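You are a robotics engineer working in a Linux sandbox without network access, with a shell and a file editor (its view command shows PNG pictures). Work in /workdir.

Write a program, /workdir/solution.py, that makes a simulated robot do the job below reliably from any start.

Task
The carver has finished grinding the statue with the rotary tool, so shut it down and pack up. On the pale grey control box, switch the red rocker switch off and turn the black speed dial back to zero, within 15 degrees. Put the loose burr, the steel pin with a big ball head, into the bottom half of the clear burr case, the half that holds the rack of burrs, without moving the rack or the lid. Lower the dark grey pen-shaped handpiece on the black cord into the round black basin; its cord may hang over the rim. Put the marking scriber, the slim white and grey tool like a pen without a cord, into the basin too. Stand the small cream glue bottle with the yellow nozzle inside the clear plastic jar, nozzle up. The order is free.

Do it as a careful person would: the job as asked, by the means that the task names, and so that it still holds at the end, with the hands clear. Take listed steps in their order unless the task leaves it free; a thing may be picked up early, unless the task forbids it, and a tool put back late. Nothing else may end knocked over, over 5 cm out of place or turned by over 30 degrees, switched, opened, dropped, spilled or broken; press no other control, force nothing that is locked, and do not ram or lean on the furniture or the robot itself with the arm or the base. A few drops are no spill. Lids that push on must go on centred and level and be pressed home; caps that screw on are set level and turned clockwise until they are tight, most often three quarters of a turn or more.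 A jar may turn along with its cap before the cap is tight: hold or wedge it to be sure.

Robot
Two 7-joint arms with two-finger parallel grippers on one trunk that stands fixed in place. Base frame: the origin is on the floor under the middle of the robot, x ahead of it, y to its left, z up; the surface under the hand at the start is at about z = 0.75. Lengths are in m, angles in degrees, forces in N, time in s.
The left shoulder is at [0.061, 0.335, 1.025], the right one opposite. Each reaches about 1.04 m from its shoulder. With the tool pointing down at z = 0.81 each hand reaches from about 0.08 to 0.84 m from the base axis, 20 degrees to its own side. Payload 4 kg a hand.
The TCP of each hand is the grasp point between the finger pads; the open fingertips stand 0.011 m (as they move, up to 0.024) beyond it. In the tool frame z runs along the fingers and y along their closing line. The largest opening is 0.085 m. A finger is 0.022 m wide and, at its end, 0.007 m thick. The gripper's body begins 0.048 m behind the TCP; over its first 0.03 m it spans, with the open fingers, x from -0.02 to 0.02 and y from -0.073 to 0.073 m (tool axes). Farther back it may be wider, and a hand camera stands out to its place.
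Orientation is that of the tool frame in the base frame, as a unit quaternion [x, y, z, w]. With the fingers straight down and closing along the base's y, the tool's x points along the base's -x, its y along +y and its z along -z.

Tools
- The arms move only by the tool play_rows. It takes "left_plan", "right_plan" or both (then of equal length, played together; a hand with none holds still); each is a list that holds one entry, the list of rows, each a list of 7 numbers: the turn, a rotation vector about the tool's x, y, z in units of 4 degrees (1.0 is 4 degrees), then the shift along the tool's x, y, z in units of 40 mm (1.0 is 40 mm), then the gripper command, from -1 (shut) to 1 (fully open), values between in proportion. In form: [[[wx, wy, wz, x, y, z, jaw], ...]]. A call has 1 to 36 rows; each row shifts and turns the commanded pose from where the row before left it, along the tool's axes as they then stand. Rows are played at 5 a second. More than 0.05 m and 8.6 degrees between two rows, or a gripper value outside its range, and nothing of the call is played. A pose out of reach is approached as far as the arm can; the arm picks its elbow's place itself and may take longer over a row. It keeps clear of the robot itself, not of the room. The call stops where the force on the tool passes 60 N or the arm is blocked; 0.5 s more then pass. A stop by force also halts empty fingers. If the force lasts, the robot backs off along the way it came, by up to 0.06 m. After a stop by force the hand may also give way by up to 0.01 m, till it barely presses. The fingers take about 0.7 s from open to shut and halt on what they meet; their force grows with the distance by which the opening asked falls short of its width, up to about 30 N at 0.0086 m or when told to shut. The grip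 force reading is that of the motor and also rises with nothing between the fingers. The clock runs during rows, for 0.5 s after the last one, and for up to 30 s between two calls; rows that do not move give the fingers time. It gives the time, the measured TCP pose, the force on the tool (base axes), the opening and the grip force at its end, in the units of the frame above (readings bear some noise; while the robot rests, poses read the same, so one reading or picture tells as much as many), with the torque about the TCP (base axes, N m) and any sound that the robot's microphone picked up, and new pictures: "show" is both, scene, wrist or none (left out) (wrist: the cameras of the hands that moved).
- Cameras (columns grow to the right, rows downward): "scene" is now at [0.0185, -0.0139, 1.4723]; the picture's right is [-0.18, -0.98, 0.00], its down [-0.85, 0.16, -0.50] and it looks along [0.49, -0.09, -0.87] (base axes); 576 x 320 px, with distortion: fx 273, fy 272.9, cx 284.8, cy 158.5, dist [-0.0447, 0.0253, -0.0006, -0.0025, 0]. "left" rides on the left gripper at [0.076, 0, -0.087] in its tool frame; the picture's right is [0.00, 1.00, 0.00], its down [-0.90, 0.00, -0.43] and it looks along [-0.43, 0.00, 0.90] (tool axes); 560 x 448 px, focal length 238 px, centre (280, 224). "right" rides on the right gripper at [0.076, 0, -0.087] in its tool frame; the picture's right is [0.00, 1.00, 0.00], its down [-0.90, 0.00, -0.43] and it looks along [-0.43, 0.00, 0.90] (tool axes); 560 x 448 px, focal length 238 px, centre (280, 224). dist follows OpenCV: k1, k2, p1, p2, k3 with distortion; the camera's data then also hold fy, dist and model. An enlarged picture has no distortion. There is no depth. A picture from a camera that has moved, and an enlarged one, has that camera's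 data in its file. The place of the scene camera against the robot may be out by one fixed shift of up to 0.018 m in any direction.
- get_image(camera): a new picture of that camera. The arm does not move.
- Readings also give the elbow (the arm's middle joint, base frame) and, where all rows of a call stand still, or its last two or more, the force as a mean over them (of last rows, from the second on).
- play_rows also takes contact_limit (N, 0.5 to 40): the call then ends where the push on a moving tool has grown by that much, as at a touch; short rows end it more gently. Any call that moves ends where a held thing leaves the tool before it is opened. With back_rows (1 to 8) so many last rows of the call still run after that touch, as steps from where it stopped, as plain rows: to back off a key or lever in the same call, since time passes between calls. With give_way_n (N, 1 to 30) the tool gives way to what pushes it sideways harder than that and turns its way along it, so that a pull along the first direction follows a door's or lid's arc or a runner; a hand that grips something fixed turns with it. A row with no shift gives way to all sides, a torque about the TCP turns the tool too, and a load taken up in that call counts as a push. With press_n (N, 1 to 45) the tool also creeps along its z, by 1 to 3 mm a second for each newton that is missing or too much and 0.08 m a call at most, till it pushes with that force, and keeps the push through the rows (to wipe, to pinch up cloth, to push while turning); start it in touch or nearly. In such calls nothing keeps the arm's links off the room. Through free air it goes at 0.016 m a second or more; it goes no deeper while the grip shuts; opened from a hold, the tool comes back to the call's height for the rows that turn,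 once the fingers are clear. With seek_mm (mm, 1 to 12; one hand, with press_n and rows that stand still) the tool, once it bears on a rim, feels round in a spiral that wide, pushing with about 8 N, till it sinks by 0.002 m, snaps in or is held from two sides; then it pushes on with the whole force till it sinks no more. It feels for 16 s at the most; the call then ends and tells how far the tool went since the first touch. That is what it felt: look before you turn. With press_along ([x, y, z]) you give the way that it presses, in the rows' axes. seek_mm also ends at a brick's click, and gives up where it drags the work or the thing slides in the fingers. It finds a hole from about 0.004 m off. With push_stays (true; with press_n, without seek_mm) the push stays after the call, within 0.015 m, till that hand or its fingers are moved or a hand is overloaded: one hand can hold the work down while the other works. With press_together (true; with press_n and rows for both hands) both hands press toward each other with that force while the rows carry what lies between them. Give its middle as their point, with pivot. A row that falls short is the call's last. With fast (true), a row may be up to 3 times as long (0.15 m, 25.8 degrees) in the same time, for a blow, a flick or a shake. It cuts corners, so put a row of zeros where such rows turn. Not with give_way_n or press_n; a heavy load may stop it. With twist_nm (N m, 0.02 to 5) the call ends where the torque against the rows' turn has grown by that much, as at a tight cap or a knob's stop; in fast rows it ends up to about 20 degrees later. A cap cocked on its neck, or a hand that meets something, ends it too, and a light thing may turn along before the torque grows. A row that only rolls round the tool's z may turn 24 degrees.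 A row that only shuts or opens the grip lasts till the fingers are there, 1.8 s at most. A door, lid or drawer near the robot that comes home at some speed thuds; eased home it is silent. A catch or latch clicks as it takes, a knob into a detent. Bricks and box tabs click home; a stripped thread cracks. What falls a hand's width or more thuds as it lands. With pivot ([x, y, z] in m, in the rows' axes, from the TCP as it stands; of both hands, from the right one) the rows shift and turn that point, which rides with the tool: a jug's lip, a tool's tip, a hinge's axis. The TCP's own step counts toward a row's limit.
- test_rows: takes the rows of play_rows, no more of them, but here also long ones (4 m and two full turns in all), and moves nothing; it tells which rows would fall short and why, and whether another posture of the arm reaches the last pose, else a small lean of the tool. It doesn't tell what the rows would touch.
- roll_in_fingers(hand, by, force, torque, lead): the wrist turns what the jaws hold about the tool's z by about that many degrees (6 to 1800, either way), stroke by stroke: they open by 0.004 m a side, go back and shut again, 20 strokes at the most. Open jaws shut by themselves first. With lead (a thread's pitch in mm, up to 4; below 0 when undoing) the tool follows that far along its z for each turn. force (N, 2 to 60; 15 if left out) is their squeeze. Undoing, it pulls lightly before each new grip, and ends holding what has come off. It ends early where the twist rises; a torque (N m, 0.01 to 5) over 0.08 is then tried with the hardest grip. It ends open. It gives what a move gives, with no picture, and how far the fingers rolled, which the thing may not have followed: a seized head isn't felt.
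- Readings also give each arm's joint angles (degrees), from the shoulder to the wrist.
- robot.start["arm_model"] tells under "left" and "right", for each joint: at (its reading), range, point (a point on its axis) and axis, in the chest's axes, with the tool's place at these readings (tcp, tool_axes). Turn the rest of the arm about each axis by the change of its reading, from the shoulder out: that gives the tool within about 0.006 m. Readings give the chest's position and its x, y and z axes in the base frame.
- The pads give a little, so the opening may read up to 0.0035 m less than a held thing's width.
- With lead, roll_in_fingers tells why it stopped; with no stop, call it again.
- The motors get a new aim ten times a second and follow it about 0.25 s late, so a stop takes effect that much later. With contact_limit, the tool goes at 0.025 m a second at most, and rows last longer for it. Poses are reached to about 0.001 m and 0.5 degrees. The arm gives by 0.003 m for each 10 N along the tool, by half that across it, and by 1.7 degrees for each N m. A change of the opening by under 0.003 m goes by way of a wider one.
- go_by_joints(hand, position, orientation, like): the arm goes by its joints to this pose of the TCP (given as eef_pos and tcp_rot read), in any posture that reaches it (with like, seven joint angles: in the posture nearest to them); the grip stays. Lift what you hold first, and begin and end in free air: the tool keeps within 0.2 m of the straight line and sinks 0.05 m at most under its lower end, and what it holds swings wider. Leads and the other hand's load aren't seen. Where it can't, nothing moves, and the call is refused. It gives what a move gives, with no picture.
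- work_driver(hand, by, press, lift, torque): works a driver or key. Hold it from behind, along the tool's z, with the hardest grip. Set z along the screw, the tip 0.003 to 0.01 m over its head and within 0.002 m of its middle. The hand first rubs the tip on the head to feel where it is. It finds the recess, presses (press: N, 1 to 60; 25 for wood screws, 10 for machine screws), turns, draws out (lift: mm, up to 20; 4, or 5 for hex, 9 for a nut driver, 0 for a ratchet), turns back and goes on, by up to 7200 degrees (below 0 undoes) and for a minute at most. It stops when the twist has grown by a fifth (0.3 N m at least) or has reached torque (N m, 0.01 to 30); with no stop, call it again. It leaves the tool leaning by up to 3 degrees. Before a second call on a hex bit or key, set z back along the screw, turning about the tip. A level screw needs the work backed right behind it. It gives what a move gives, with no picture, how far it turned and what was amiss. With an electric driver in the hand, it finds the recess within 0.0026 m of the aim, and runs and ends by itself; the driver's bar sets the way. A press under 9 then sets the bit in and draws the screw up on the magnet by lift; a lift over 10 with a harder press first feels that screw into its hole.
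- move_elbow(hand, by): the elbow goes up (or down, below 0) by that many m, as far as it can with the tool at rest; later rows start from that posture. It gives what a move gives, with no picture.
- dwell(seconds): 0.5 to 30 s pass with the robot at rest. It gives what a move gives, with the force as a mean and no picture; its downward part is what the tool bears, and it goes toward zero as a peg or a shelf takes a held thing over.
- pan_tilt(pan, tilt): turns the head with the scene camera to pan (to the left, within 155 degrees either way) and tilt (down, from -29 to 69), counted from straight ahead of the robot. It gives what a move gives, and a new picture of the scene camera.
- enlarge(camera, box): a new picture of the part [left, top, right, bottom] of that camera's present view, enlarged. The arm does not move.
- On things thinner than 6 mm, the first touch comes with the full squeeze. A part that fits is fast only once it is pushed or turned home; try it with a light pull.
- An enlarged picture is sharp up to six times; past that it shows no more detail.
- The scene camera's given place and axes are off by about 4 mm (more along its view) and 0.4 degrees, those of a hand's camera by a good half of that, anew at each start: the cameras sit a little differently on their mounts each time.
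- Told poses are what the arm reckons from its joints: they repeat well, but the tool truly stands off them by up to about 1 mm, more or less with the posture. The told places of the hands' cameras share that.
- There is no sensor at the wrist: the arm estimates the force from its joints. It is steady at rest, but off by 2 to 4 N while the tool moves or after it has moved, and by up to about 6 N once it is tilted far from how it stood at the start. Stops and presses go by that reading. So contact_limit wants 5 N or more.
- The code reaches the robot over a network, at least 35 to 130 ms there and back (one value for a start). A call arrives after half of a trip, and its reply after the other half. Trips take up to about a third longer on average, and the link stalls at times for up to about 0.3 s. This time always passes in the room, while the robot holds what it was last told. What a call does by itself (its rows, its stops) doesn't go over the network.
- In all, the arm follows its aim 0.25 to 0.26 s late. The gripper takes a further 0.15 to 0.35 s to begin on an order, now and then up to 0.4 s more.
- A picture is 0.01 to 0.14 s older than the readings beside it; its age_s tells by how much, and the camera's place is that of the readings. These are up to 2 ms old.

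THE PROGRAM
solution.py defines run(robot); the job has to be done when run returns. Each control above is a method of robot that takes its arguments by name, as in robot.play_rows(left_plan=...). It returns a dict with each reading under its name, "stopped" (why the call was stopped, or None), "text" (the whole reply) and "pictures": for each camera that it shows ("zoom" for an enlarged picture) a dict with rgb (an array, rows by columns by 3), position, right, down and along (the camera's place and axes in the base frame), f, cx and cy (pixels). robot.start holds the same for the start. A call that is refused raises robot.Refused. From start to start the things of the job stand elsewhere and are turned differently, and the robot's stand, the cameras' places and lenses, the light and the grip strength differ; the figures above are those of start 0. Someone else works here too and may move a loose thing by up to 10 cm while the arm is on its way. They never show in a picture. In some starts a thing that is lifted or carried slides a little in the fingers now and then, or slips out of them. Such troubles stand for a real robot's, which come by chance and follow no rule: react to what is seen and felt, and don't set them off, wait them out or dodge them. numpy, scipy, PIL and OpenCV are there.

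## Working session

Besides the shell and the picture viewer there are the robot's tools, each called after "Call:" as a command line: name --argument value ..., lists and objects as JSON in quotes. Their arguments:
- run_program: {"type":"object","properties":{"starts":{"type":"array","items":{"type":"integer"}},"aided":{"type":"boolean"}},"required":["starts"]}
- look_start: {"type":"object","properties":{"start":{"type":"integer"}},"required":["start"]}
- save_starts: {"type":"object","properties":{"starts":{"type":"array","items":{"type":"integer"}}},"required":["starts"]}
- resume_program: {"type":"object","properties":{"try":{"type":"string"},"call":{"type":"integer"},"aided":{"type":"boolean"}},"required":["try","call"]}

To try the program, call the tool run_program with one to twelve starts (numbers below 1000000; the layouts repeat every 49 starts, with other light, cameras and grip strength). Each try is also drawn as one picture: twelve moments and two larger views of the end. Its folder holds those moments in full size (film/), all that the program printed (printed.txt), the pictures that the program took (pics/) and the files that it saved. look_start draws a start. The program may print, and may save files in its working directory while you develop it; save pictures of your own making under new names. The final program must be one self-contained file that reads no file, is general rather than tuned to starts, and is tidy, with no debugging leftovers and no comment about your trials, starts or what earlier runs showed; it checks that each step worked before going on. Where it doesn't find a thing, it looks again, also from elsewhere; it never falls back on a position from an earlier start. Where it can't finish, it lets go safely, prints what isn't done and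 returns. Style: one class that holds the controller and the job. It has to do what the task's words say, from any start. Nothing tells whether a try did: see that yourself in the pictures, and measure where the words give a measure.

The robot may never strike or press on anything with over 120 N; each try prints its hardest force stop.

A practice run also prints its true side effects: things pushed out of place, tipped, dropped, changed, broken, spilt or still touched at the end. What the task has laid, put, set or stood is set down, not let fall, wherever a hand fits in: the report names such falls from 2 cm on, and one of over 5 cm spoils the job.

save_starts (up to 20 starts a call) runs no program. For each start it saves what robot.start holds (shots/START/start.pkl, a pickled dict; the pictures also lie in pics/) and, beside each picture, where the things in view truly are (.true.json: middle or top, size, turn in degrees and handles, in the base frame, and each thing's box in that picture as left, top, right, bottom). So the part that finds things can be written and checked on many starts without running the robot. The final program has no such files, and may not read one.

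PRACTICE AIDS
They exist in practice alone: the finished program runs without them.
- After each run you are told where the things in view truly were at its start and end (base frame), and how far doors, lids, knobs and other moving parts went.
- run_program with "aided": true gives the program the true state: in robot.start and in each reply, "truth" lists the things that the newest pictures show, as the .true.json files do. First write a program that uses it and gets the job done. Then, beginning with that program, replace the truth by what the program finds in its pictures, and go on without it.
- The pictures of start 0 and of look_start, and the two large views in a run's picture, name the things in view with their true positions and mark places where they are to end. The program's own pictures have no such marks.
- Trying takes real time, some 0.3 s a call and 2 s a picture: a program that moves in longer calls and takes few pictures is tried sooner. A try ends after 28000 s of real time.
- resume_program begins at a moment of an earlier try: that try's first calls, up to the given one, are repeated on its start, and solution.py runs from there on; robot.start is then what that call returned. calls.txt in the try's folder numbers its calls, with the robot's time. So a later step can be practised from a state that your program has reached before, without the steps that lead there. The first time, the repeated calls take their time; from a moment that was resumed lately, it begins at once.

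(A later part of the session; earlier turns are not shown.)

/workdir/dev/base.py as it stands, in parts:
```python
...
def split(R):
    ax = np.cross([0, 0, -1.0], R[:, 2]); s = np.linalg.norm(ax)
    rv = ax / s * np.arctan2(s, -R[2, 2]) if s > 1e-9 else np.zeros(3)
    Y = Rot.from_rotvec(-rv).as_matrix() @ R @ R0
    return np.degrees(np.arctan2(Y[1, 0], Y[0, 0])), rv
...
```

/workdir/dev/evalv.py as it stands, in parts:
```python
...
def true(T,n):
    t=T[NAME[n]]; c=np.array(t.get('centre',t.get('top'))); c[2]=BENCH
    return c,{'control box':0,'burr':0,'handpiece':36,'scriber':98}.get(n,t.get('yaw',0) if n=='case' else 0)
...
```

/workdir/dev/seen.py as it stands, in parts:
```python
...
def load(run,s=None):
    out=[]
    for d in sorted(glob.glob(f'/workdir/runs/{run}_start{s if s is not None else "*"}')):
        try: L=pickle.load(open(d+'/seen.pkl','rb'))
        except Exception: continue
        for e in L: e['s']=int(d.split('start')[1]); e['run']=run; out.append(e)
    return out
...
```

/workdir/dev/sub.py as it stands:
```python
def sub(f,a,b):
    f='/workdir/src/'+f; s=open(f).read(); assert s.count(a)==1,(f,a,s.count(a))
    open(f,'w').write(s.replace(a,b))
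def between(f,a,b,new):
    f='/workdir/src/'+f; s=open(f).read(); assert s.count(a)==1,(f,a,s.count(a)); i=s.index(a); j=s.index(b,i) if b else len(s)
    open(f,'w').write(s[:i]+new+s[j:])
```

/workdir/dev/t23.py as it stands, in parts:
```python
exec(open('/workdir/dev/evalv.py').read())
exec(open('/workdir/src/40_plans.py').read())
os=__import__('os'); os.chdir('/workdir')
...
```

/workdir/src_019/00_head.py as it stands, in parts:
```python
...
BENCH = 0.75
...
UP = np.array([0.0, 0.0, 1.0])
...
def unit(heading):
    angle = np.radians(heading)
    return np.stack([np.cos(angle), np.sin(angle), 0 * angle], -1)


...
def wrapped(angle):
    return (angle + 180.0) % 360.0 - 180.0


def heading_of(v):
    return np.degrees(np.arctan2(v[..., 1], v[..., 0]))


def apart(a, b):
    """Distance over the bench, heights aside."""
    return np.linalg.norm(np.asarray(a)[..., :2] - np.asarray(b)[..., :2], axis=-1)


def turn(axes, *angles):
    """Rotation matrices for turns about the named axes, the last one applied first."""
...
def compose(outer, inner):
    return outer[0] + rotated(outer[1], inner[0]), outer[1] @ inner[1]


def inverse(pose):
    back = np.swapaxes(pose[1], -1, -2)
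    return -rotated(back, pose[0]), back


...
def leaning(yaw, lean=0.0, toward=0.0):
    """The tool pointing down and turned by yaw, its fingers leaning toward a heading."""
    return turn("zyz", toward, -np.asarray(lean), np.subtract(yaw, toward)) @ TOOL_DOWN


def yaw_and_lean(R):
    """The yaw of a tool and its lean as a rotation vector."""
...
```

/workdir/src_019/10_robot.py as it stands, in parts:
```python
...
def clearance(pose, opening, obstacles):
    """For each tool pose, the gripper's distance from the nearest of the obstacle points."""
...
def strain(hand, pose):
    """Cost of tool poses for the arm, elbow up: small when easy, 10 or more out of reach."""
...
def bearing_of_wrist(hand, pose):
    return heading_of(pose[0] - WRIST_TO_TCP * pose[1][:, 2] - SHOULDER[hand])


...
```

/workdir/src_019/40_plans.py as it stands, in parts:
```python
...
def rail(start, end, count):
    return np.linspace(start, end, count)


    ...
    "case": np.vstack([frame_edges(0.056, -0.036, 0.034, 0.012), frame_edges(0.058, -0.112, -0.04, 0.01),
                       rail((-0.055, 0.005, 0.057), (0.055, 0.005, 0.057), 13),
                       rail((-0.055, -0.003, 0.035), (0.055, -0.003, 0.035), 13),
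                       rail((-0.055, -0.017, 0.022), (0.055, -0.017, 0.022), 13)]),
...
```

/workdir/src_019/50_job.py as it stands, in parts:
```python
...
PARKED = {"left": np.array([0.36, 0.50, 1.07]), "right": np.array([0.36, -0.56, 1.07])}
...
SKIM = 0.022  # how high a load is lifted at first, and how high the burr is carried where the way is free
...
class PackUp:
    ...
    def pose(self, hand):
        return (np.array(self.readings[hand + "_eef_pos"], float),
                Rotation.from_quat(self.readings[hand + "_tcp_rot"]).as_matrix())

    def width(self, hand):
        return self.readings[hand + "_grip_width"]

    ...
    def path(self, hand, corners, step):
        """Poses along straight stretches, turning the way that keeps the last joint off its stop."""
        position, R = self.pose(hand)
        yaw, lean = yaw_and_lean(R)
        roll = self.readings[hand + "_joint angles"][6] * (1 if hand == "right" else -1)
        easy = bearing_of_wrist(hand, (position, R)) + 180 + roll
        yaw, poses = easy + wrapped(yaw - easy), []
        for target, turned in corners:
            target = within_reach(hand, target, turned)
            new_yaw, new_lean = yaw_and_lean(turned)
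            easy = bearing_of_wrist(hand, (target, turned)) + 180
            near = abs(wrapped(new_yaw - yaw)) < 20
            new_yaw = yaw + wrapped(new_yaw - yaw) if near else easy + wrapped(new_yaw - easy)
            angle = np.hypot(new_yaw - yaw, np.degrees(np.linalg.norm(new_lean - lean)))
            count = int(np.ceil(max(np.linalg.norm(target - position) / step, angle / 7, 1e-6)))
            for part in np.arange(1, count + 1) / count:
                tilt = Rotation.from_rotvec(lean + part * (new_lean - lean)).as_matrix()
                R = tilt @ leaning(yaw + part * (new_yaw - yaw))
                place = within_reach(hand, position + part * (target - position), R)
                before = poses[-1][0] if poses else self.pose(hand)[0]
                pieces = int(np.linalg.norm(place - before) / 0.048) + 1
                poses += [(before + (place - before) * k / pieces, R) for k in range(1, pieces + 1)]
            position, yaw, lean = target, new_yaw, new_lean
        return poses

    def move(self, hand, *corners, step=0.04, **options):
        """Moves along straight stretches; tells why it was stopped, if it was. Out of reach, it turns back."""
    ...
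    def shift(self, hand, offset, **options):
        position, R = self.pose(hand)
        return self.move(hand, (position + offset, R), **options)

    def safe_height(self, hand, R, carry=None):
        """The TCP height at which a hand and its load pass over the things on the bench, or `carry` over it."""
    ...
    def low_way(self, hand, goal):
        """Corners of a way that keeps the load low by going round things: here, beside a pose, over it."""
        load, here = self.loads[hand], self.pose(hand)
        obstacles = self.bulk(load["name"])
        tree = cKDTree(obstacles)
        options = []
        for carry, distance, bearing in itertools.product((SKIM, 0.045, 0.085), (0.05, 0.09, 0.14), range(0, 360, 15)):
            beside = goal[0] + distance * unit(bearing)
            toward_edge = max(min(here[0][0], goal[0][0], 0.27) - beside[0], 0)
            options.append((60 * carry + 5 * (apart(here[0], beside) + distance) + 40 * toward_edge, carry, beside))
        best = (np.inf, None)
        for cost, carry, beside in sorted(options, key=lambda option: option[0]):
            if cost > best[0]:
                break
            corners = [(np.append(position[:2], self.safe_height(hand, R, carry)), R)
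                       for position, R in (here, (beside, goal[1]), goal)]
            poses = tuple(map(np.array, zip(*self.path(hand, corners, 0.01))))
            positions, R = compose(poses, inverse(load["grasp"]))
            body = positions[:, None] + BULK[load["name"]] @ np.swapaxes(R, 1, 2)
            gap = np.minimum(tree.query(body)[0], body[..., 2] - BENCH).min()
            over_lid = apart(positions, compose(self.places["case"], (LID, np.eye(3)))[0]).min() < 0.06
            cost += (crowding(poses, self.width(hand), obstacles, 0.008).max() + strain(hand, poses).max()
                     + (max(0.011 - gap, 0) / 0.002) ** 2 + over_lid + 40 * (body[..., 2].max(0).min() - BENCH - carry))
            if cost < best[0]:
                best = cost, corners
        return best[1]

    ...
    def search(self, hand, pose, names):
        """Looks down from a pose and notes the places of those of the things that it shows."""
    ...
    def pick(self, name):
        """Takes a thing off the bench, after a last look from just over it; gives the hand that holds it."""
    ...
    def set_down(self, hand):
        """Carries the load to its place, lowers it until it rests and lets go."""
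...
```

```bash
cd /workdir && cat dev/summ.py; cat > dev/dry.py <<'E'
# kinematic dry run of the burr step on all layouts: least clearance from the case along the way
import sys,glob,json,os,pickle
os.chdir('/workdir')
SRC=sys.argv[1] if len(sys.argv)>1 else 'src'
exec(''.join(open(f).read()+'\n' for f in sorted(glob.glob(SRC+'/*.py'))))
def layout(i):
    T={}
    for f in glob.glob(f'shots/{i}/pics/*.true.json'):
        d=json.load(open(f))
        for t in d['things']: T[t['name']+('_top' if 'top' in t else '')]=t
    return T
class Fake:
    class Refused(Exception): pass
    def __init__(s,start): s.start=start
class Dry(PackUp):
    def set_pose(s,hand,pose):
        s.readings[hand+'_eef_pos']=pose[0]; s.readings[hand+'_tcp_rot']=Rotation.from_matrix(pose[1]).as_quat()
        roll=wrapped(yaw_and_lean(pose[1])[0]-bearing_of_wrist(hand,pose)-180)
        s.readings[hand+'_joint angles']=[0]*6+[0.0]
    def play(s,hand,poses,**o):
        for p in poses:
            a=s.pose(hand); n=int(np.linalg.norm(p[0]-a[0])/0.003)+1
            for k in range(1,n+1): s.trace.append((s.phase,hand,a[0]+(p[0]-a[0])*k/n,p[1],s.width(hand)))
            s.set_pose(hand,p)
        w=s.opening[hand]
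        if w==0: w=0.0518 if s.hold_['opening']>0.05 else 0.003
        s.readings[hand+'_grip_width']=w
    def is_still_there(s,*a): return True
    def spot_again(s,*a,**k): return True
    def plan_grasp(s,n):
        r=super().plan_grasp(n); s.hold_=r[1]; return r
    def skim_into_case(s,hand):
        s.phase='in'; r=super().skim_into_case(hand); s.goal=s.pose(hand); s.phase='out'; return r
def run_one(i,noise=0,rng=None):
    T=layout(i)
    if 'burr case_top' not in T or 'round burr' not in T: return None
    start=pickle.load(open(f'shots/{i}/start.pkl','rb')); d=Dry(Fake(start)); d.trace=[]; d.phase='pick'
    def at(t): c=np.array(t.get('centre',t.get('top'))); c[2]=BENCH; return c
    burr=at(T['round burr'])
    d.places={'burr':(burr,turn('z',0.)),'case':(at(T['burr case_top']),turn('z',T['burr case_top']['yaw'])),
      'basin':(burr+[-0.046,0.38,0],np.eye(3)),'control box':(burr+[0.413,0.04,0],np.eye(3))}
    if noise: d.places['case']=(d.places['case'][0]+np.append(rng.uniform(-noise,noise,2),0),turn('z',T['burr case_top']['yaw']+rng.uniform(-400,400)*noise))
    d.set_pose('right',(burr+[0,0,0.2],leaning(180))); d.set_pose('left',(PARKED['left'],leaning(180)))
    hand=d.pick('burr'); grasp=d.loads[hand]['grasp']; d.set_down(hand)
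    case=d.places['case']; rack=np.vstack([rail((-0.055,y,z),(0.055,y,z),56) for y,z in np.linspace((0.005,0.057),(-0.012,0.008),12)])
    rack=case[0]+rack@case[1].T; walls=case[0]+np.vstack([rail((-.058,.0365,.012),(.058,.0365,.012),40),rail((-.058,-.0365,.012),(-.058,.0365,.012),30),rail((.058,-.0365,.012),(.058,.0365,.012),30)])@case[1].T
    out={}
    for ph in ('pick','in','out'):
        L=[t for t in d.trace if t[0]==ph and t[1]==hand]
        out[ph]=[min(clearance((t[2][None],t[3][None]),t[4],o)[0] for t in L)*1000 for o in (rack,walls)]
    rest=compose(inverse(case),compose(d.goal,inverse(grasp))); z=case[1].T@d.goal[1][:,2]
    fin=clearance((d.goal[0][None],d.goal[1][None]),d.hold_['release'],rack)[0]*1000
    st=max(strain(hand,(t[2],t[3])) for t in d.trace if t[1]==hand and t[0]!='pick')
    return f"{i:2d} {hand[0]} case({case[0][0]:.2f},{case[0][1]:.2f},{heading_of(case[1][:,0]):4.0f}) o{d.hold_['opening']} rest {np.round(rest[0]*1000).astype(int)} roll{np.degrees(np.arcsin(-z[1])):3.0f} tilt{np.degrees(np.arcsin(z[0])):3.0f} rack: end {fin:4.1f} "+' '.join(f"{k} {v[0]:5.1f}" for k,v in out.items())+' walls '+' '.join(f"{v[1]:4.1f}" for k,v in out.items())+f" strain {st:.1f}"
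if __name__=='__main__':
    from multiprocessing import Pool
    with Pool(2) as P:
        for r in P.imap(run_one,range(49)):
            if r: print(r,flush=True)
E
time OMP_NUM_THREADS=1 python dev/dry.py src_019
```

```text
import json,pickle,sys,glob,os
import numpy as np
ids=sorted(int(os.path.basename(d)) for d in glob.glob('shots/*'))
def things(i):
    T={}
    for c in ['scene','left','right']:
        for t in json.load(open(f'shots/{i}/pics/000_{c}.true.json'))['things']:
            k=t['name']+('_top' if 'top' in t else '')
            T[k]=t
    return T
if __name__=='__main__':
  for i in ids:
    T=things(i)
    s=pickle.load(open(f'shots/{i}/start.pkl','rb'))
    def f(n,y=True):
        t=T.get(n)
        if not t: return 'None'
        c=t.get('centre',t.get('top'))
        return '%4d %4d'%(c[0]*1000,c[1]*1000)+(' %4d'%t['yaw'] if y else '')
    print('%2d'%i,'sw',f('power switch',0),'|br',f('round burr'),'|cs',f('burr case_top'),'|hp',f('rotary handpiece'),'|sc',f('marking scriber'),'|gl',f('glue bottle',0),'|jar',f('plastic jar',0),'|bs',f('black rubber basin',0),T['black rubber basin_top']['top'][2])
 0 r case(0.30,-0.29,  -4) o0.014 rest [ 0 19 22] roll 34 tilt -0 rack: end  6.2 pick  48.8 in   6.7 out   7.1 walls 31.4  6.9  7.3 strain 0.1
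 1 r case(0.27,-0.25, -66) o0.066 rest [ 0 16 10] roll 10 tilt  0 rack: end  4.9 pick  30.1 in  -0.8 out   2.6 walls 34.1  9.1  9.1 strain 0.1
 2 r case(0.34,-0.24,  84) o0.066 rest [ 0 18 16] roll 10 tilt-10 rack: end  5.4 pick  79.2 in   0.2 out   3.5 walls 75.9  8.0  8.0 strain 0.5
 3 r case(0.40,-0.21, -76) o0.066 rest [ 0 16 10] roll 10 tilt -0 rack: end  4.9 pick  64.2 in  -0.8 out   2.6 walls 55.3  9.1  9.1 strain 0.1
 4 r case(0.22,-0.19, -85) o0.066 rest [ 0 16 10] roll 10 tilt -0 rack: end  4.9 pick  79.0 in  -0.8 out   2.6 walls 81.3  9.1  9.1 strain 0.1
 5 r case(0.29,-0.24,  -5) o0.066 rest [ 0 16 10] roll 10 tilt -0 rack: end  4.9 pick  32.5 in  -0.8 out   2.6 walls 36.7  9.1  9.1 strain 0.1
 6 r case(0.27,-0.19,   8) o0.066 rest [ 0 16 10] roll 10 tilt  0 rack: end  4.9 pick 126.1 in  -0.8 out   2.6 walls 146.2  9.1  9.1 strain 0.1
 7 r case(0.33,-0.18, -57) o0.066 rest [ 0 16 10] roll 10 tilt  0 rack: end  4.9 pick  99.0 in  -0.8 out   2.6 walls 82.9  9.1  9.1 strain 0.1
 8 r case(0.34,-0.24, -85) o0.066 rest [ 0 16 10] roll 10 tilt -0 rack: end  4.9 pick  31.0 in  -0.8 out   2.6 walls 28.5  9.1  9.1 strain 0.1
 9 r case(0.30,-0.19, 129) o0.066 rest [ 1 18 22] roll 10 tilt 17 rack: end  4.4 pick  89.4 in  -0.3 out   2.5 walls 71.4  9.0  9.0 strain 0.4
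10 r case(0.34,-0.20, -44) o0.014 rest [ 0 19 22] roll 34 tilt  0 rack: end  6.2 pick   9.4 in   6.7 out   7.1 walls  8.1  7.0  7.3 strain 0.1
11 r case(0.31,-0.20, 123) o0.066 rest [ 1 20 19] roll  5 tilt 17 rack: end  3.3 pick  73.5 in   2.5 out   3.1 walls 57.9  5.9  5.9 strain 0.1
12 r case(0.25,-0.18, -30) o0.066 rest [ 0 16 10] roll 10 tilt  0 rack: end  4.9 pick 112.8 in  -0.8 out   2.6 walls 89.8  9.1  9.1 strain 0.1
13 r case(0.28,-0.14,   6) o0.066 rest [ 0 16 10] roll 10 tilt -0 rack: end  4.9 pick 124.2 in  -0.8 out   2.6 walls 143.1  9.1  9.1 strain 0.1
14 r case(0.30,-0.22,-104) o0.066 rest [ 0 16 10] roll 10 tilt  0 rack: end  4.9 pick  99.8 in  -0.8 out   2.6 walls 93.3  9.1  9.1 strain 0.1
15 r case(0.25,-0.27,  27) o0.014 rest [ 0 19 22] roll 33 tilt-12 rack: end  5.6 pick  67.9 in   6.1 out   6.4 walls 51.4  6.4  6.4 strain 0.1
16 r case(0.27,-0.22, 146) o0.066 rest [ 1 20 22] roll 10 tilt 17 rack: end  6.4 pick  17.4 in   4.9 out   4.4 walls 18.2  7.1  7.1 strain 0.3
17 r case(0.26,-0.22,  99) o0.066 rest [-1 20 22] roll  5 tilt-23 rack: end  2.9 pick  96.2 in   2.2 out   2.7 walls 92.4  6.0  6.0 strain 0.1
18 r case(0.34,-0.28, -95) o0.066 rest [ 0 16 10] roll 10 tilt -0 rack: end  4.9 pick  22.6 in  -0.8 out   2.6 walls  9.9  9.1  9.1 strain 0.1
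19 r case(0.31,-0.26,  20) o0.066 rest [ 0 17 13] roll 16 tilt -0 rack: end 10.7 pick  97.8 in   7.3 out   5.8 walls 105.0  7.6  7.6 strain 0.1
20 r case(0.34,-0.15, -30) o0.066 rest [ 0 16 10] roll 10 tilt  0 rack: end  4.9 pick 113.7 in  -0.8 out   2.6 walls 116.8  9.1  9.1 strain 0.1
21 r case(0.27,-0.21, 108) o0.066 rest [-1 20 22] roll  5 tilt-23 rack: end  2.9 pick  56.5 in   2.2 out   2.7 walls 55.8  6.0  6.0 strain 0.2
22 r case(0.25,-0.13, 172) o0.066 rest [ 0 18 16] roll 10 tilt 10 rack: end  5.4 pick 103.7 in   0.2 out   3.5 walls 100.2  8.0  8.0 strain 0.2
23 r case(0.39,-0.25,-165) o0.066 rest [ 0 16 10] roll 10 tilt -0 rack: end  4.9 pick  59.3 in  -0.8 out   2.6 walls 34.4  9.1  9.1 strain 0.1
24 r case(0.41,-0.26, 178) o0.066 rest [ 0 16 10] roll 10 tilt -0 rack: end  4.9 pick 103.6 in  -0.8 out   2.6 walls 82.9  9.1  9.1 strain 0.1
25 r case(0.27,-0.26,  26) o0.014 rest [ 0 19 22] roll 34 tilt  0 rack: end  6.2 pick  60.1 in   3.7 out   7.1 walls 48.6  7.3  7.3 strain 0.1
26 r case(0.26,-0.17, 177) o0.066 rest [ 0 18 16] roll 10 tilt 10 rack: end  5.4 pick 124.2 in   0.2 out   3.5 walls 119.0  8.0  8.0 strain 0.1
27 r case(0.25,-0.11,-120) o0.066 rest [ 0 16 10] roll 10 tilt  0 rack: end  4.9 pick 110.7 in  -0.8 out   2.6 walls 103.0  9.1  9.1 strain 0.1
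28 r case(0.39,-0.27,-128) o0.066 rest [ 0 16 10] roll 10 tilt -0 rack: end  4.9 pick  53.9 in  -0.8 out   2.6 walls 36.3  9.1  9.1 strain 0.1
29 r case(0.27,-0.29, 162) o0.066 rest [-14  18  22] roll 10 tilt 10 rack: end  5.2 pick  12.6 in   0.3 out   3.5 walls 14.4  6.9  6.9 strain 0.1
30 r case(0.30,-0.21,  85) o0.066 rest [ 0 18 16] roll 10 tilt-10 rack: end  5.4 pick  63.0 in   0.2 out   3.5 walls 60.5  8.0  8.0 strain 0.4
31 r case(0.30,-0.27, 170) o0.066 rest [ 0 18 16] roll 10 tilt 10 rack: end  5.4 pick  35.9 in   0.2 out   3.5 walls 32.1  8.0  8.0 strain 0.1
32 r case(0.35,-0.26, -11) o0.066 rest [ 0 14 13] roll 10 tilt  0 rack: end  6.7 pick 103.4 in   4.9 out   4.1 walls 78.5  7.7  7.7 strain 0.1
33 r case(0.36,-0.12, 122) o0.066 rest [ 0 24 19] roll -0 tilt  0 rack: end  5.8 pick 105.0 in   5.8 out   5.8 walls 89.9  3.1  3.1 strain 0.1
34 r case(0.39,-0.27, -30) o0.014 rest [ 0 19 22] roll 34 tilt -0 rack: end  6.2 pick  49.4 in   6.7 out   7.1 walls 35.8  7.1  7.3 strain 0.1
35 r case(0.32,-0.15,-100) o0.066 rest [ 0 16 10] roll 10 tilt -0 rack: end  4.9 pick  65.3 in  -0.8 out   2.6 walls 61.0  9.1  9.1 strain 0.1
36 r case(0.28,-0.17,  14) o0.066 rest [ 0 16 10] roll 10 tilt  0 rack: end  4.9 pick  88.1 in  -0.8 out   2.6 walls 88.1  9.1  9.1 strain 0.1
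37 r case(0.35,-0.30,  99) o0.066 rest [ 0 24 22] roll -0 tilt  0 rack: end  6.0 pick  17.2 in   5.9 out   5.9 walls 13.8  6.1  6.1 strain 0.9
38 r case(0.29,-0.23, 110) o0.066 rest [14 20 22] roll  0 tilt-10 rack: end  1.6 pick  36.9 in   1.5 out   1.5 walls 35.6  5.5  5.5 strain 0.6
39 r case(0.32,-0.25, 105) o0.066 rest [-1 20 22] roll  5 tilt-17 rack: end  3.5 pick  17.9 in   2.5 out   3.3 walls 16.8  6.4  6.4 strain 0.4
40 r case(0.33,-0.22,  77) o0.066 rest [ 0 18 16] roll 10 tilt-10 rack: end  5.4 pick  88.0 in   0.2 out   3.5 walls 73.7  8.0  8.0 strain 0.2
41 r case(0.41,-0.21, 129) o0.066 rest [ 0 18 16] roll 10 tilt 10 rack: end  5.4 pick 108.5 in   0.2 out   3.5 walls 103.4  8.0  8.0 strain 0.1
42 r case(0.29,-0.19, -99) o0.066 rest [ 0 16 10] roll 10 tilt  0 rack: end  4.9 pick  75.2 in  -0.8 out   2.6 walls 71.4  9.1  9.1 strain 0.1
43 r case(0.30,-0.23, -76) o0.066 rest [ 0 16 10] roll 10 tilt  0 rack: end  4.9 pick  43.2 in  -0.8 out   2.6 walls 38.6  9.1  9.1 strain 0.1
44 r case(0.38,-0.16, -46) o0.066 rest [ 0 16 10] roll 10 tilt  0 rack: end  4.9 pick 105.8 in  -0.8 out   2.6 walls 97.4  9.1  9.1 strain 0.1
45 r case(0.24,-0.19, 108) o0.066 rest [-1 20 22] roll  5 tilt-23 rack: end  2.9 pick  76.5 in   2.2 out   2.7 walls 77.3  6.0  6.0 strain 0.1
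46 r case(0.33,-0.16, 113) o0.066 rest [ 0 24 19] roll -0 tilt  0 rack: end  5.8 pick 110.8 in   5.8 out   5.8 walls 103.7  3.1  3.1 strain 0.4
47 r case(0.23,-0.16,-107) o0.066 rest [ 0 16 10] roll 10 tilt  0 rack: end  4.9 pick  83.9 in  -0.8 out   2.6 walls 72.4  9.1  9.1 strain 0.1
48 r case(0.34,-0.20,-164) o0.066 rest [ 0 16 10] roll 10 tilt -0 rack: end  4.9 pick  51.4 in  -0.8 out   2.6 walls 27.6  9.1  9.1 strain 0.1
real	0m26.141s
user	0m46.244s
sys	0m3.622s
```

```bash
cd /workdir && cat > dev/t42.py <<'E'
import re,glob,json,numpy as np
def layout(i):
    T={}
    for f in glob.glob(f'shots/{i}/pics/*.true.json'):
        for t in json.load(open(f))['things']: T[t['name']+('_top' if 'top' in t else '')]=t
    return T
E=[]
for f in sorted(glob.glob('runs/*/log.txt')):
    if f[5:8] not in ('011','012','013','017','020'): continue
    s=int(f.split('start')[1].split('/')[0]); T=layout(s%49); t=T['burr case_top']; last=None
    for l in open(f):
        m=re.search(r'SPOT case .* at \[(.*?)\] h(-?\d+)',l)
        if m: last=(np.array(eval(m.group(1))),float(m.group(2)))
        if l.startswith('>pick burr') and last:
            a=np.radians(t['yaw']); d=(last[0]-t['top'])[:2]*1000
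            E.append((d@[np.cos(a),np.sin(a)],d@[-np.sin(a),np.cos(a)],(last[1]-t['yaw']+180)%360-180)); print(f[5:17],np.round(E[-1],1)); break
E=np.array(E); print(E.mean(0),E.std(0),np.abs(E).max(0))
E
python dev/t42.py | tail -45; sed -n 28,42p src/30_shapes.py
```

```text
011_start52/ [1.  2.2 1. ]
011_start53/ [ 1.5 -2.8  0. ]
011_start54/ [-1.  -2.1  0. ]
011_start55/ [-2.4 -1.5  1. ]
011_start58/ [-1.7 -1.6  0. ]
011_start65/ [ 0.1  1.5 -1. ]
011_start66/ [-1.3  1.9  0. ]
011_start70/ [-2.9 -0.3 -1. ]
011_start82/ [-1.1 -0.5  1. ]
011_start86/ [0.7 0.9 0. ]
011_start87/ [-0.6  2.5  0. ]
011_start94/ [-1.7 -0.9  0. ]
012_start0/l [-0.2  2.2  1. ]
012_start15/ [1.6 1.9 0. ]
012_start53/ [ 4.  -2.6  0. ]
012_start58/ [-0.3 -2.2  1. ]
012_start65/ [ 2.4 -1.   0. ]
012_start66/ [-0.4  1.2  0. ]
012_start87/ [3.8 3.4 0. ]
012_start94/ [-0.2 -1.  -1. ]
013_start100 [0.8 0.2 0. ]
013_start101 [-0.2 -0.   0. ]
013_start102 [-1.2  0.2  1. ]
013_start103 [-0.4  2.   0. ]
013_start104 [-0.6  1.8  0. ]
013_start105 [-0.1  1.   0. ]
013_start106 [-1.4  0.1  0. ]
013_start107 [2.3 0.2 0. ]
013_start108 [-1.2  0.1  0. ]
013_start109 [1.1 0.6 0. ]
013_start98/ [1.1 2.4 0. ]
013_start99/ [ 0.3 -0.7  0. ]
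017_start118 [-0.4 -1.5  0. ]
017_start119 [0.3 0.5 0. ]
017_start120 [-1.3  1.7  0. ]
017_start121 [ 0.8 -2.7  0. ]
017_start122 [ 0.4 -1.1  0. ]
017_start123 [-0.3  2.4  0. ]
017_start124 [0.8 1.8 0. ]
017_start125 [-0.4  0.1  0. ]
017_start126 [ 1.3 -1.9  0. ]
017_start127 [-0.1 -2.8  0. ]
020_start138 [-0.4 -2.2  1. ]
[0.0594777  0.08512914 0.09302326] [1.41467573 1.70184608 0.47318581] [3.9922751  3.40776845 1.        ]
        edge("pale", 0.1, ring(np.array([0.0225, 0, 0.0035]), 0.0035, 12, 0.0034)[np.r_[0:5, 8:12]]),
        edge("light", 0.3, tube_end(-0.026, 0.0015, 0.0005)),
        lone("light", 0.3, [(x, 0, 0.0025) for x in (-0.018, -0.008, 0.002, 0.012)],
             [(x, y, 0.002) for x in (-0.032, 0.032) for y in np.linspace(-0.009, 0.009, 13)])]),
    "case": dict(size=0.09, step=0.004, turn=4, seed=("pale", -0.34, 0.004), mark=0.78, clues=[
        edge("light", 0.15, sides(CASE_WALLS, 0, 0.012, 10)),
        edge("light", 0.15, sides(LID_WALLS, 0, 0.009, 10)),
        busy("light", 0.03, 0.15, [(x, -0.004, 0.045) for x in np.linspace(-0.05, 0.05, 30)]),
        area("pale", -0.26, -0.16, [(x, -0.013, 0.018) for x in np.linspace(-0.045, 0.045, 10)])]),
    "handpiece": dict(size=0.09, step=0.004, turn=4, seed=("pale", -0.2, 0.0135), mark=0.65, clues=[
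        *[edge("pale", 0.15, side) for side in HANDPIECE_SIDES],
        edge("dark", 0.3, HANDPIECE_OUTLINE),
        edge("pale", 0.15, line((-0.076, 0.012, 0.0135), (-0.076, 0.007, 0.0135), 3),
             line((-0.076, -0.007, 0.0135), (-0.076, -0.012, 0.0135), 3), tube_end(0.08, 0.0135, 0.001))]),
    "scriber": dict(size=0.085, step=0.003, turn=3, seed=("pale", -0.2, 0.008), mark=0.65, clues=[
```

```bash
cd /workdir/dev && python - <<'E'
from sub import *
sub('50_job.py','''        """Corners of a way that keeps the load low by going round things: here, beside a pose, over it."""''',
'''        """Corners of a way that keeps the load low by going round things: here, beside a pose, on its axis."""''')
sub('50_job.py','''        options = []
        for carry, distance, bearing in itertools.product((SKIM, 0.045, 0.085), (0.05, 0.09, 0.14), range(0, 360, 15)):
            beside = goal[0] + distance * unit(bearing)
            toward_edge = max(min(here[0][0], goal[0][0], 0.27) - beside[0], 0)
            options.append((60 * carry + 5 * (apart(here[0], beside) + distance) + 40 * toward_edge, carry, beside))
        best = (np.inf, None)
        for cost, carry, beside in sorted(options, key=lambda option: option[0]):
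            if cost > best[0]:
                break
            corners = [(np.append(position[:2], self.safe_height(hand, R, carry)), R)
                       for position, R in (here, (beside, goal[1]), goal)]
''','''        along = goal[1][:, 2]
        options = []
        for carry, distance, bearing in itertools.product((SKIM, 0.045, 0.085), (0.05, 0.09, 0.14), range(0, 360, 15)):
            entry = goal[0] + (self.safe_height(hand, goal[1], carry) - goal[0][2]) * along / along[2]
            beside = entry + distance * unit(bearing)
            toward_edge = max(min(here[0][0], entry[0], 0.27) - beside[0], 0)
            cost = 60 * carry + 5 * (apart(here[0], beside) + distance) + 40 * toward_edge
            options.append((cost, carry, beside, entry))
        best = (np.inf, None)
        for cost, carry, beside, entry in sorted(options, key=lambda option: option[0]):
            if cost > best[0]:
                break
            raised = np.append(here[0][:2], self.safe_height(hand, here[1], carry))
            corners = [(raised, here[1]), (beside, goal[1]), (entry, goal[1])]
''')
sub('50_job.py','''            position, R = self.pose(hand)
            clear = position + 0.02 * way_out
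            self.move(hand, (clear, R), (clear + max(0.08 - short, 0) * UP, R), step=0.012)
''','''            self.shift(hand, max(0.1 - short, 0.02) * way_out, step=0.012)
''')
sub('40_plans.py','''                       rail((-0.055, 0.005, 0.057), (0.055, 0.005, 0.057), 13),
                       rail((-0.055, -0.003, 0.035), (0.055, -0.003, 0.035), 13),''','''                       rail((-0.055, 0.008, 0.057), (0.055, 0.008, 0.057), 13),
                       rail((-0.055, 0.0, 0.035), (0.055, 0.0, 0.035), 13),''')
E
cd ..; sed -i 's/        r=super().plan_grasp(n); s.hold_=r\[1\]; return r/        r=super().plan_grasp(n); s.hold_=r[1]; s.cost=best_rest(r[0],r[1],r[2],s.rests(n),s.bulk(n))[0]; return r/; s/ strain {st:.1f}"/ strain {st:.1f} cost {d.cost:.1f}"/' dev/dry.py; time OMP_NUM_THREADS=1 python dev/dry.py src
```

```text
 0 r case(0.30,-0.29,  -4) o0.014 rest [ 0 21 22] roll 34 tilt -0 rack: end  8.1 pick  48.8 in   9.9 out   9.1 walls 31.4  6.9  6.9 strain 0.1 cost 1.5
 1 r case(0.27,-0.25, -66) o0.066 rest [ 0 15 13] roll 16 tilt -0 rack: end  8.8 pick  30.1 in   8.7 out   8.7 walls 34.1  8.2  9.5 strain 0.1 cost 0.3
 2 r case(0.34,-0.24,  84) o0.066 rest [ 0 20 19] roll 10 tilt-10 rack: end  7.4 pick  79.2 in   5.8 out   7.2 walls 75.9  6.8  6.8 strain 10.6 cost 1.5
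 3 r case(0.40,-0.21, -76) o0.066 rest [ 0 17 13] roll 16 tilt -0 rack: end 10.7 pick  64.2 in  10.6 out  10.6 walls 55.3  7.6  7.6 strain 0.1 cost 0.3
 4 r case(0.22,-0.19, -85) o0.066 rest [ 0 15 13] roll 16 tilt  0 rack: end  8.8 pick  79.0 in   8.7 out   8.7 walls 81.3  8.1  9.5 strain 0.1 cost 0.3
 5 r case(0.29,-0.24,  -5) o0.066 rest [ 0 15 13] roll 16 tilt  0 rack: end  8.8 pick  32.5 in   8.7 out   8.7 walls 36.7  8.1  9.5 strain 0.1 cost 0.3
 6 r case(0.27,-0.19,   8) o0.066 rest [ 0 15 13] roll 16 tilt  0 rack: end  8.8 pick 126.1 in   8.7 out   8.7 walls 146.2  9.5  9.5 strain 0.1 cost 0.3
 7 r case(0.33,-0.18, -57) o0.066 rest [ 0 17 13] roll 16 tilt -0 rack: end 10.7 pick  99.0 in  10.6 out  10.6 walls 82.9  7.6  7.6 strain 0.1 cost 0.3
 8 r case(0.34,-0.24, -85) o0.066 rest [ 0 17 13] roll 16 tilt  0 rack: end 10.7 pick  31.0 in  10.6 out  10.6 walls 28.5  7.6  7.6 strain 0.1 cost 0.3
 9 r case(0.30,-0.19, 129) o0.066 rest [ 0 26 22] roll -0 tilt  0 rack: end  8.0 pick  89.4 in   7.9 out   7.9 walls 71.4  6.1  6.1 strain 1.0 cost 1.5
10 r case(0.34,-0.20, -44) o0.014 rest [ 0 21 22] roll 34 tilt  0 rack: end  8.1 pick   9.4 in   9.7 out   9.1 walls  8.1  6.9  6.9 strain 0.1 cost 1.5
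11 r case(0.31,-0.20, 123) o0.066 rest [ 0 26 22] roll -0 tilt  0 rack: end  8.0 pick  73.5 in   7.9 out   7.9 walls 57.9  6.1  6.1 strain 1.0 cost 1.5
12 r case(0.25,-0.18, -30) o0.066 rest [ 0 17 13] roll 16 tilt  0 rack: end 10.7 pick 112.8 in   8.7 out  10.6 walls 89.8  7.2  7.6 strain 0.1 cost 0.3
13 r case(0.28,-0.14,   6) o0.066 rest [ 0 17 13] roll 16 tilt -0 rack: end 10.7 pick 124.2 in  10.6 out  10.6 walls 143.1  7.6  7.6 strain 0.1 cost 0.3
14 r case(0.30,-0.22,-104) o0.066 rest [ 0 17 13] roll 16 tilt  0 rack: end 10.7 pick  99.8 in  10.6 out  10.6 walls 93.3  7.6  7.6 strain 0.1 cost 0.3
15 r case(0.25,-0.27,  27) o0.014 rest [ 0 21 22] roll 33 tilt-12 rack: end  7.4 pick  67.9 in   9.0 out   8.2 walls 51.4  6.0  6.0 strain 0.1 cost 1.5
16 r case(0.27,-0.22, 146) o0.066 rest [ 1 20 22] roll 10 tilt 17 rack: end  6.4 pick  17.4 in   6.2 out   6.2 walls 18.2  7.1  7.1 strain 0.3 cost 1.5
17 r case(0.26,-0.22,  99) o0.066 rest [-1 22 22] roll  5 tilt-23 rack: end  4.9 pick  96.2 in   4.7 out   4.7 walls 92.4  4.1  4.1 strain 0.1 cost 3.0
18 r case(0.34,-0.28, -95) o0.066 rest [ 0 17 13] roll 16 tilt -0 rack: end 10.7 pick  22.6 in  10.6 out  10.6 walls  9.9  7.6  7.6 strain 0.1 cost 0.3
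19 r case(0.31,-0.26,  20) o0.066 rest [ 0 17 13] roll 16 tilt -0 rack: end 10.7 pick  97.8 in  10.6 out  10.6 walls 105.0  7.6  7.6 strain 0.1 cost 0.3
20 r case(0.34,-0.15, -30) o0.066 rest [ 0 18 10] roll 10 tilt  0 rack: end  6.9 pick 113.7 in   6.7 out   6.7 walls 116.8  7.1  7.1 strain 0.1 cost 0.4
21 r case(0.27,-0.21, 108) o0.066 rest [-1 22 22] roll  5 tilt-23 rack: end  4.9 pick  56.5 in   4.7 out   4.7 walls 55.8  4.1  4.1 strain 0.2 cost 3.6
22 l case(0.25,-0.13, 172) o0.066 rest [ 0 17 13] roll 16 tilt -0 rack: end 10.7 pick 102.4 in  10.6 out  10.6 walls 98.8  7.6  7.6 strain 0.2 cost 0.3
23 r case(0.39,-0.25,-165) o0.066 rest [ 0 17 13] roll 16 tilt -0 rack: end 10.7 pick  59.3 in  10.6 out  10.6 walls 34.4  7.6  7.6 strain 0.1 cost 0.3
24 r case(0.41,-0.26, 178) o0.066 rest [ 0 17 13] roll 16 tilt  0 rack: end 10.7 pick 103.6 in  10.6 out  10.6 walls 82.9  7.6  7.6 strain 0.1 cost 0.3
25 r case(0.27,-0.26,  26) o0.014 rest [ 0 21 22] roll 34 tilt  0 rack: end  8.1 pick  60.1 in   9.9 out   9.1 walls 48.6  6.9  6.9 strain 0.1 cost 1.5
26 r case(0.26,-0.17, 177) o0.066 rest [ 0 20 19] roll 10 tilt 10 rack: end  7.4 pick 124.2 in   7.2 out   7.2 walls 119.0  6.8  6.8 strain 0.1 cost 1.0
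27 r case(0.25,-0.11,-120) o0.066 rest [ 0 17 13] roll 16 tilt -0 rack: end 10.7 pick 110.7 in  10.6 out  10.6 walls 103.0  7.6  7.6 strain 0.1 cost 0.3
28 r case(0.39,-0.27,-128) o0.066 rest [ 0 17 13] roll 16 tilt -0 rack: end 10.7 pick  53.9 in  10.6 out  10.6 walls 36.3  7.6  7.6 strain 0.1 cost 0.3
29 r case(0.27,-0.29, 162) o0.066 rest [ 0 19 19] roll 33 tilt 10 rack: end 10.4 pick  12.6 in  10.4 out  10.4 walls 14.4  6.9  7.3 strain 0.2 cost 1.5
30 r case(0.30,-0.21,  85) o0.066 rest [ 0 20 19] roll 10 tilt-10 rack: end  7.4 pick  63.0 in   7.2 out   7.2 walls 60.5  6.8  6.8 strain 0.3 cost 1.5
31 r case(0.30,-0.27, 170) o0.066 rest [ 0 17 19] roll 16 tilt 10 rack: end  8.9 pick  35.9 in   8.8 out   8.8 walls 32.1  7.7  9.1 strain 0.1 cost 0.8
32 r case(0.35,-0.26, -11) o0.066 rest [ 0 19 10] roll 16 tilt  0 rack: end  9.3 pick 103.4 in   3.9 out   9.2 walls 78.5  8.1  8.7 strain 0.1 cost 0.3
33 r case(0.36,-0.12, 122) o0.066 rest [ 0 26 19] roll -0 tilt  0 rack: end  7.8 pick 105.0 in   7.8 out   7.8 walls 89.9  3.1  3.1 strain 0.1 cost 0.8
34 r case(0.39,-0.27, -30) o0.014 rest [ 0 21 22] roll 34 tilt -0 rack: end  8.1 pick  49.4 in   9.9 out   9.1 walls 35.8  6.9  6.9 strain 0.1 cost 1.5
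35 r case(0.32,-0.15,-100) o0.066 rest [ 0 17 13] roll 16 tilt  0 rack: end 10.7 pick  65.3 in  10.6 out  10.6 walls 61.0  7.6  7.6 strain 0.1 cost 0.3
36 r case(0.28,-0.17,  14) o0.066 rest [ 0 17 13] roll 16 tilt -0 rack: end 10.7 pick  88.1 in  10.6 out  10.6 walls 88.1  7.6  7.6 strain 0.1 cost 0.3
37 r case(0.35,-0.30,  99) o0.066 rest [ 0 26 22] roll -0 tilt  0 rack: end  8.0 pick  17.2 in   7.9 out   7.9 walls 13.8  6.1  6.1 strain 0.9 cost 1.5
38 r case(0.29,-0.23, 110) o0.066 rest [13 22 22] roll -0 tilt-17 rack: end  3.2 pick  36.9 in   3.0 out   3.0 walls 35.6  3.5  3.5 strain 0.1 cost 3.7
39 r case(0.32,-0.25, 105) o0.066 rest [ 0 26 22] roll -0 tilt  0 rack: end  8.0 pick  17.9 in   7.9 out   7.9 walls 16.8  6.1  6.1 strain 1.7 cost 1.7
40 r case(0.33,-0.22,  77) o0.066 rest [ 0 17 19] roll 16 tilt-10 rack: end  8.9 pick  88.0 in   8.2 out   8.8 walls 73.7  9.1  9.1 strain 10.4 cost 0.9
41 r case(0.41,-0.21, 129) o0.066 rest [ 0 26 19] roll -0 tilt  0 rack: end  7.8 pick 108.5 in   7.8 out   7.8 walls 103.4  3.1  3.1 strain 0.1 cost 0.8
42 r case(0.29,-0.19, -99) o0.066 rest [ 0 17 13] roll 16 tilt  0 rack: end 10.7 pick  75.2 in  10.6 out  10.6 walls 71.4  7.6  7.6 strain 0.1 cost 0.3
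43 r case(0.30,-0.23, -76) o0.066 rest [ 0 17 13] roll 16 tilt -0 rack: end 10.7 pick  43.2 in  10.6 out  10.6 walls 38.6  7.6  7.6 strain 0.1 cost 0.3
44 r case(0.38,-0.16, -46) o0.066 rest [ 0 17 13] roll 16 tilt -0 rack: end 10.7 pick 105.8 in  10.0 out  10.6 walls 97.4  7.6  7.6 strain 0.1 cost 0.3
45 r case(0.24,-0.19, 108) o0.066 rest [-1 22 22] roll  5 tilt-23 rack: end  4.9 pick  76.5 in   4.7 out   4.7 walls 77.3  4.1  4.1 strain 0.1 cost 3.0
46 r case(0.33,-0.16, 113) o0.066 rest [ 0 26 19] roll -0 tilt  0 rack: end  7.8 pick 110.8 in   6.7 out   7.8 walls 103.7  3.1  3.1 strain 0.4 cost 1.2
47 r case(0.23,-0.16,-107) o0.066 rest [ 0 15 13] roll 16 tilt  0 rack: end  8.8 pick  83.9 in   8.7 out   8.7 walls 72.4  8.3  9.5 strain 0.1 cost 0.3
48 r case(0.34,-0.20,-164) o0.066 rest [ 0 17 13] roll 16 tilt -0 rack: end 10.7 pick  51.4 in  10.6 out  10.6 walls 27.6  7.6  7.6 strain 0.1 cost 0.3
real	0m20.631s
user	0m33.653s
sys	0m6.731s
```

```bash
cd /workdir && cat > dev/t43.py <<'E'
import glob,json,numpy as np,collections
R=collections.defaultdict(list)
for i in range(49):
    T={};B=[]
    for f in glob.glob(f'shots/{i}/pics/*.true.json'):
        for t in json.load(open(f))['things']:
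            T[t['name']+('_top' if 'top' in t else '')]=t
            if t['name'].endswith('burr') and t['name']!='round burr': B.append(t)
    c=T['burr case_top']; a=np.radians(c['yaw'])
    for t in B:
        d=np.subtract(t['centre'],c['top']); y=d[:2]@[-np.sin(a),np.cos(a)]; x=d[:2]@[np.cos(a),np.sin(a)]
        L=max(t['size']); el=np.radians(t['tilt'])
        R[i].append((x,y+L/2*np.sin(el)+min(t['size'])/2,t['centre'][2]+L/2*np.cos(el)-0.75,t['tilt']))
    if B: r=np.array(R[i]); print(i,len(r),'x %.3f..%.3f ymax %.4f zmax %.4f tilt %s'%(r[:,0].min(),r[:,0].max(),r[:,1].max(),r[:,2].max(),sorted(set(r[:,3]))),T.get('burr rack',{}).get('turned'))
E
python dev/t43.py
```

```text
0 9 x -0.032..0.032 ymax 0.0025 zmax 0.0550 tilt [np.float64(20.0)] None
1 3 x 0.049..0.049 ymax 0.0017 zmax 0.0550 tilt [np.float64(20.0)] None
2 3 x -0.049..-0.049 ymax -0.0007 zmax 0.0554 tilt [np.float64(17.0)] None
5 9 x 0.032..0.050 ymax 0.0025 zmax 0.0550 tilt [np.float64(20.0)] None
8 9 x 0.037..0.049 ymax 0.0019 zmax 0.0550 tilt [np.float64(20.0)] None
9 21 x -0.050..0.009 ymax 0.0024 zmax 0.0550 tilt [np.float64(20.0)] None
14 15 x -0.049..-0.020 ymax 0.0018 zmax 0.0550 tilt [np.float64(20.0)] None
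15 6 x -0.020..0.009 ymax 0.0017 zmax 0.0550 tilt [np.float64(20.0)] None
16 6 x -0.050..-0.044 ymax 0.0024 zmax 0.0550 tilt [np.float64(20.0)] None
18 15 x -0.008..0.044 ymax 0.0025 zmax 0.0550 tilt [np.float64(20.0)] None
19 15 x -0.050..-0.027 ymax 0.0024 zmax 0.0550 tilt [np.float64(20.0)] None
21 12 x -0.050..0.032 ymax 0.0028 zmax 0.0550 tilt [np.float64(20.0)] None
25 6 x -0.049..-0.044 ymax 0.0022 zmax 0.0550 tilt [np.float64(20.0)] None
27 15 x -0.049..0.009 ymax 0.0019 zmax 0.0550 tilt [np.float64(20.0)] None
29 3 x -0.049..-0.049 ymax 0.0022 zmax 0.0550 tilt [np.float64(20.0)] None
31 15 x -0.049..0.044 ymax 0.0021 zmax 0.0550 tilt [np.float64(20.0)] None
37 9 x -0.050..0.015 ymax 0.0024 zmax 0.0550 tilt [np.float64(20.0)] None
38 3 x -0.050..-0.050 ymax 0.0023 zmax 0.0550 tilt [np.float64(20.0)] None
41 21 x -0.049..-0.014 ymax -0.0007 zmax 0.0554 tilt [np.float64(16.0), np.float64(17.0)] None
42 6 x 0.044..0.050 ymax 0.0019 zmax 0.0550 tilt [np.float64(20.0)] None
43 9 x 0.038..0.049 ymax 0.0010 zmax 0.0550 tilt [np.float64(20.0)] None
44 9 x -0.049..0.032 ymax 0.0021 zmax 0.0550 tilt [np.float64(20.0)] None
46 18 x -0.050..-0.020 ymax 0.0031 zmax 0.0548 tilt [np.float64(20.0), np.float64(21.0)] None
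```

```bash
cd /workdir/dev && python - <<'E'
from sub import *
between('40_plans.py','''                       rail((-0.055, 0.008, 0.057)''','''    "handpiece": np.vstack([rail((-0.09''','''                       *[rail((-0.057, y, z), (0.057, y, z), 13)
                         for y, z in ((0.008, 0.057), (-0.004, 0.057), (0.0, 0.035), (-0.017, 0.022))]]),
''')
E
cd ..; sed -n 12,24p src/40_plans.py; cat dev/sub.py
```

```text
# Points on the top of each thing, of which the gripper keeps clear.
BULK = {
    "control box": np.vstack([frame_edges(0.07, -0.067, 0.067, 0.088) - [0.019, 0, 0], disc((0, 0, 0.116), 0.018)]),
    "burr": rail((-0.026, 0, 0.005), (0.026, 0, 0.007), 6),
    "case": np.vstack([frame_edges(0.056, -0.036, 0.034, 0.012), frame_edges(0.058, -0.112, -0.04, 0.01),
                       *[rail((-0.057, y, z), (0.057, y, z), 13)
                         for y, z in ((0.008, 0.057), (-0.004, 0.057), (0.0, 0.035), (-0.017, 0.022))]]),
    "handpiece": np.vstack([rail((-0.09, y, 0.022), (0.07, y, 0.022), 12) for y in (-0.01, 0.01)]),
    "scriber": np.vstack([rail((-0.078, y, 0.015), (0.07, y, 0.01), 12) for y in (-0.006, 0.006)]),
    "bottle": np.vstack([disc((0, 0, 0.04), 0.0175), rail((0, 0, 0.06), (0, 0, 0.098), 3)]),
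    "fallen bottle": np.vstack([rail((-0.056, y, 0.03), (0.04, 0, 0.02), 7) for y in (-0.015, 0.015)]),
    "jar": np.vstack([disc((0, 0, height), 0.045, 28) for height in (0.05, 0.094)]),
    "basin": np.vstack([disc((0, 0, z), radius, 48) for z, radius in ((0.072, 0.115), (0.072, 0.102), (0.035, 0.096))]),
def sub(f,a,b):
    f='/workdir/src/'+f; s=open(f).read(); assert s.count(a)==1,(f,a,s.count(a))
    open(f,'w').write(s.replace(a,b))
def between(f,a,b,new):
    f='/workdir/src/'+f; s=open(f).read(); assert s.count(a)==1,(f,a,s.count(a)); i=s.index(a); j=s.index(b,i) if b else len(s)
    open(f,'w').write(s[:i]+new+s[j:])
```

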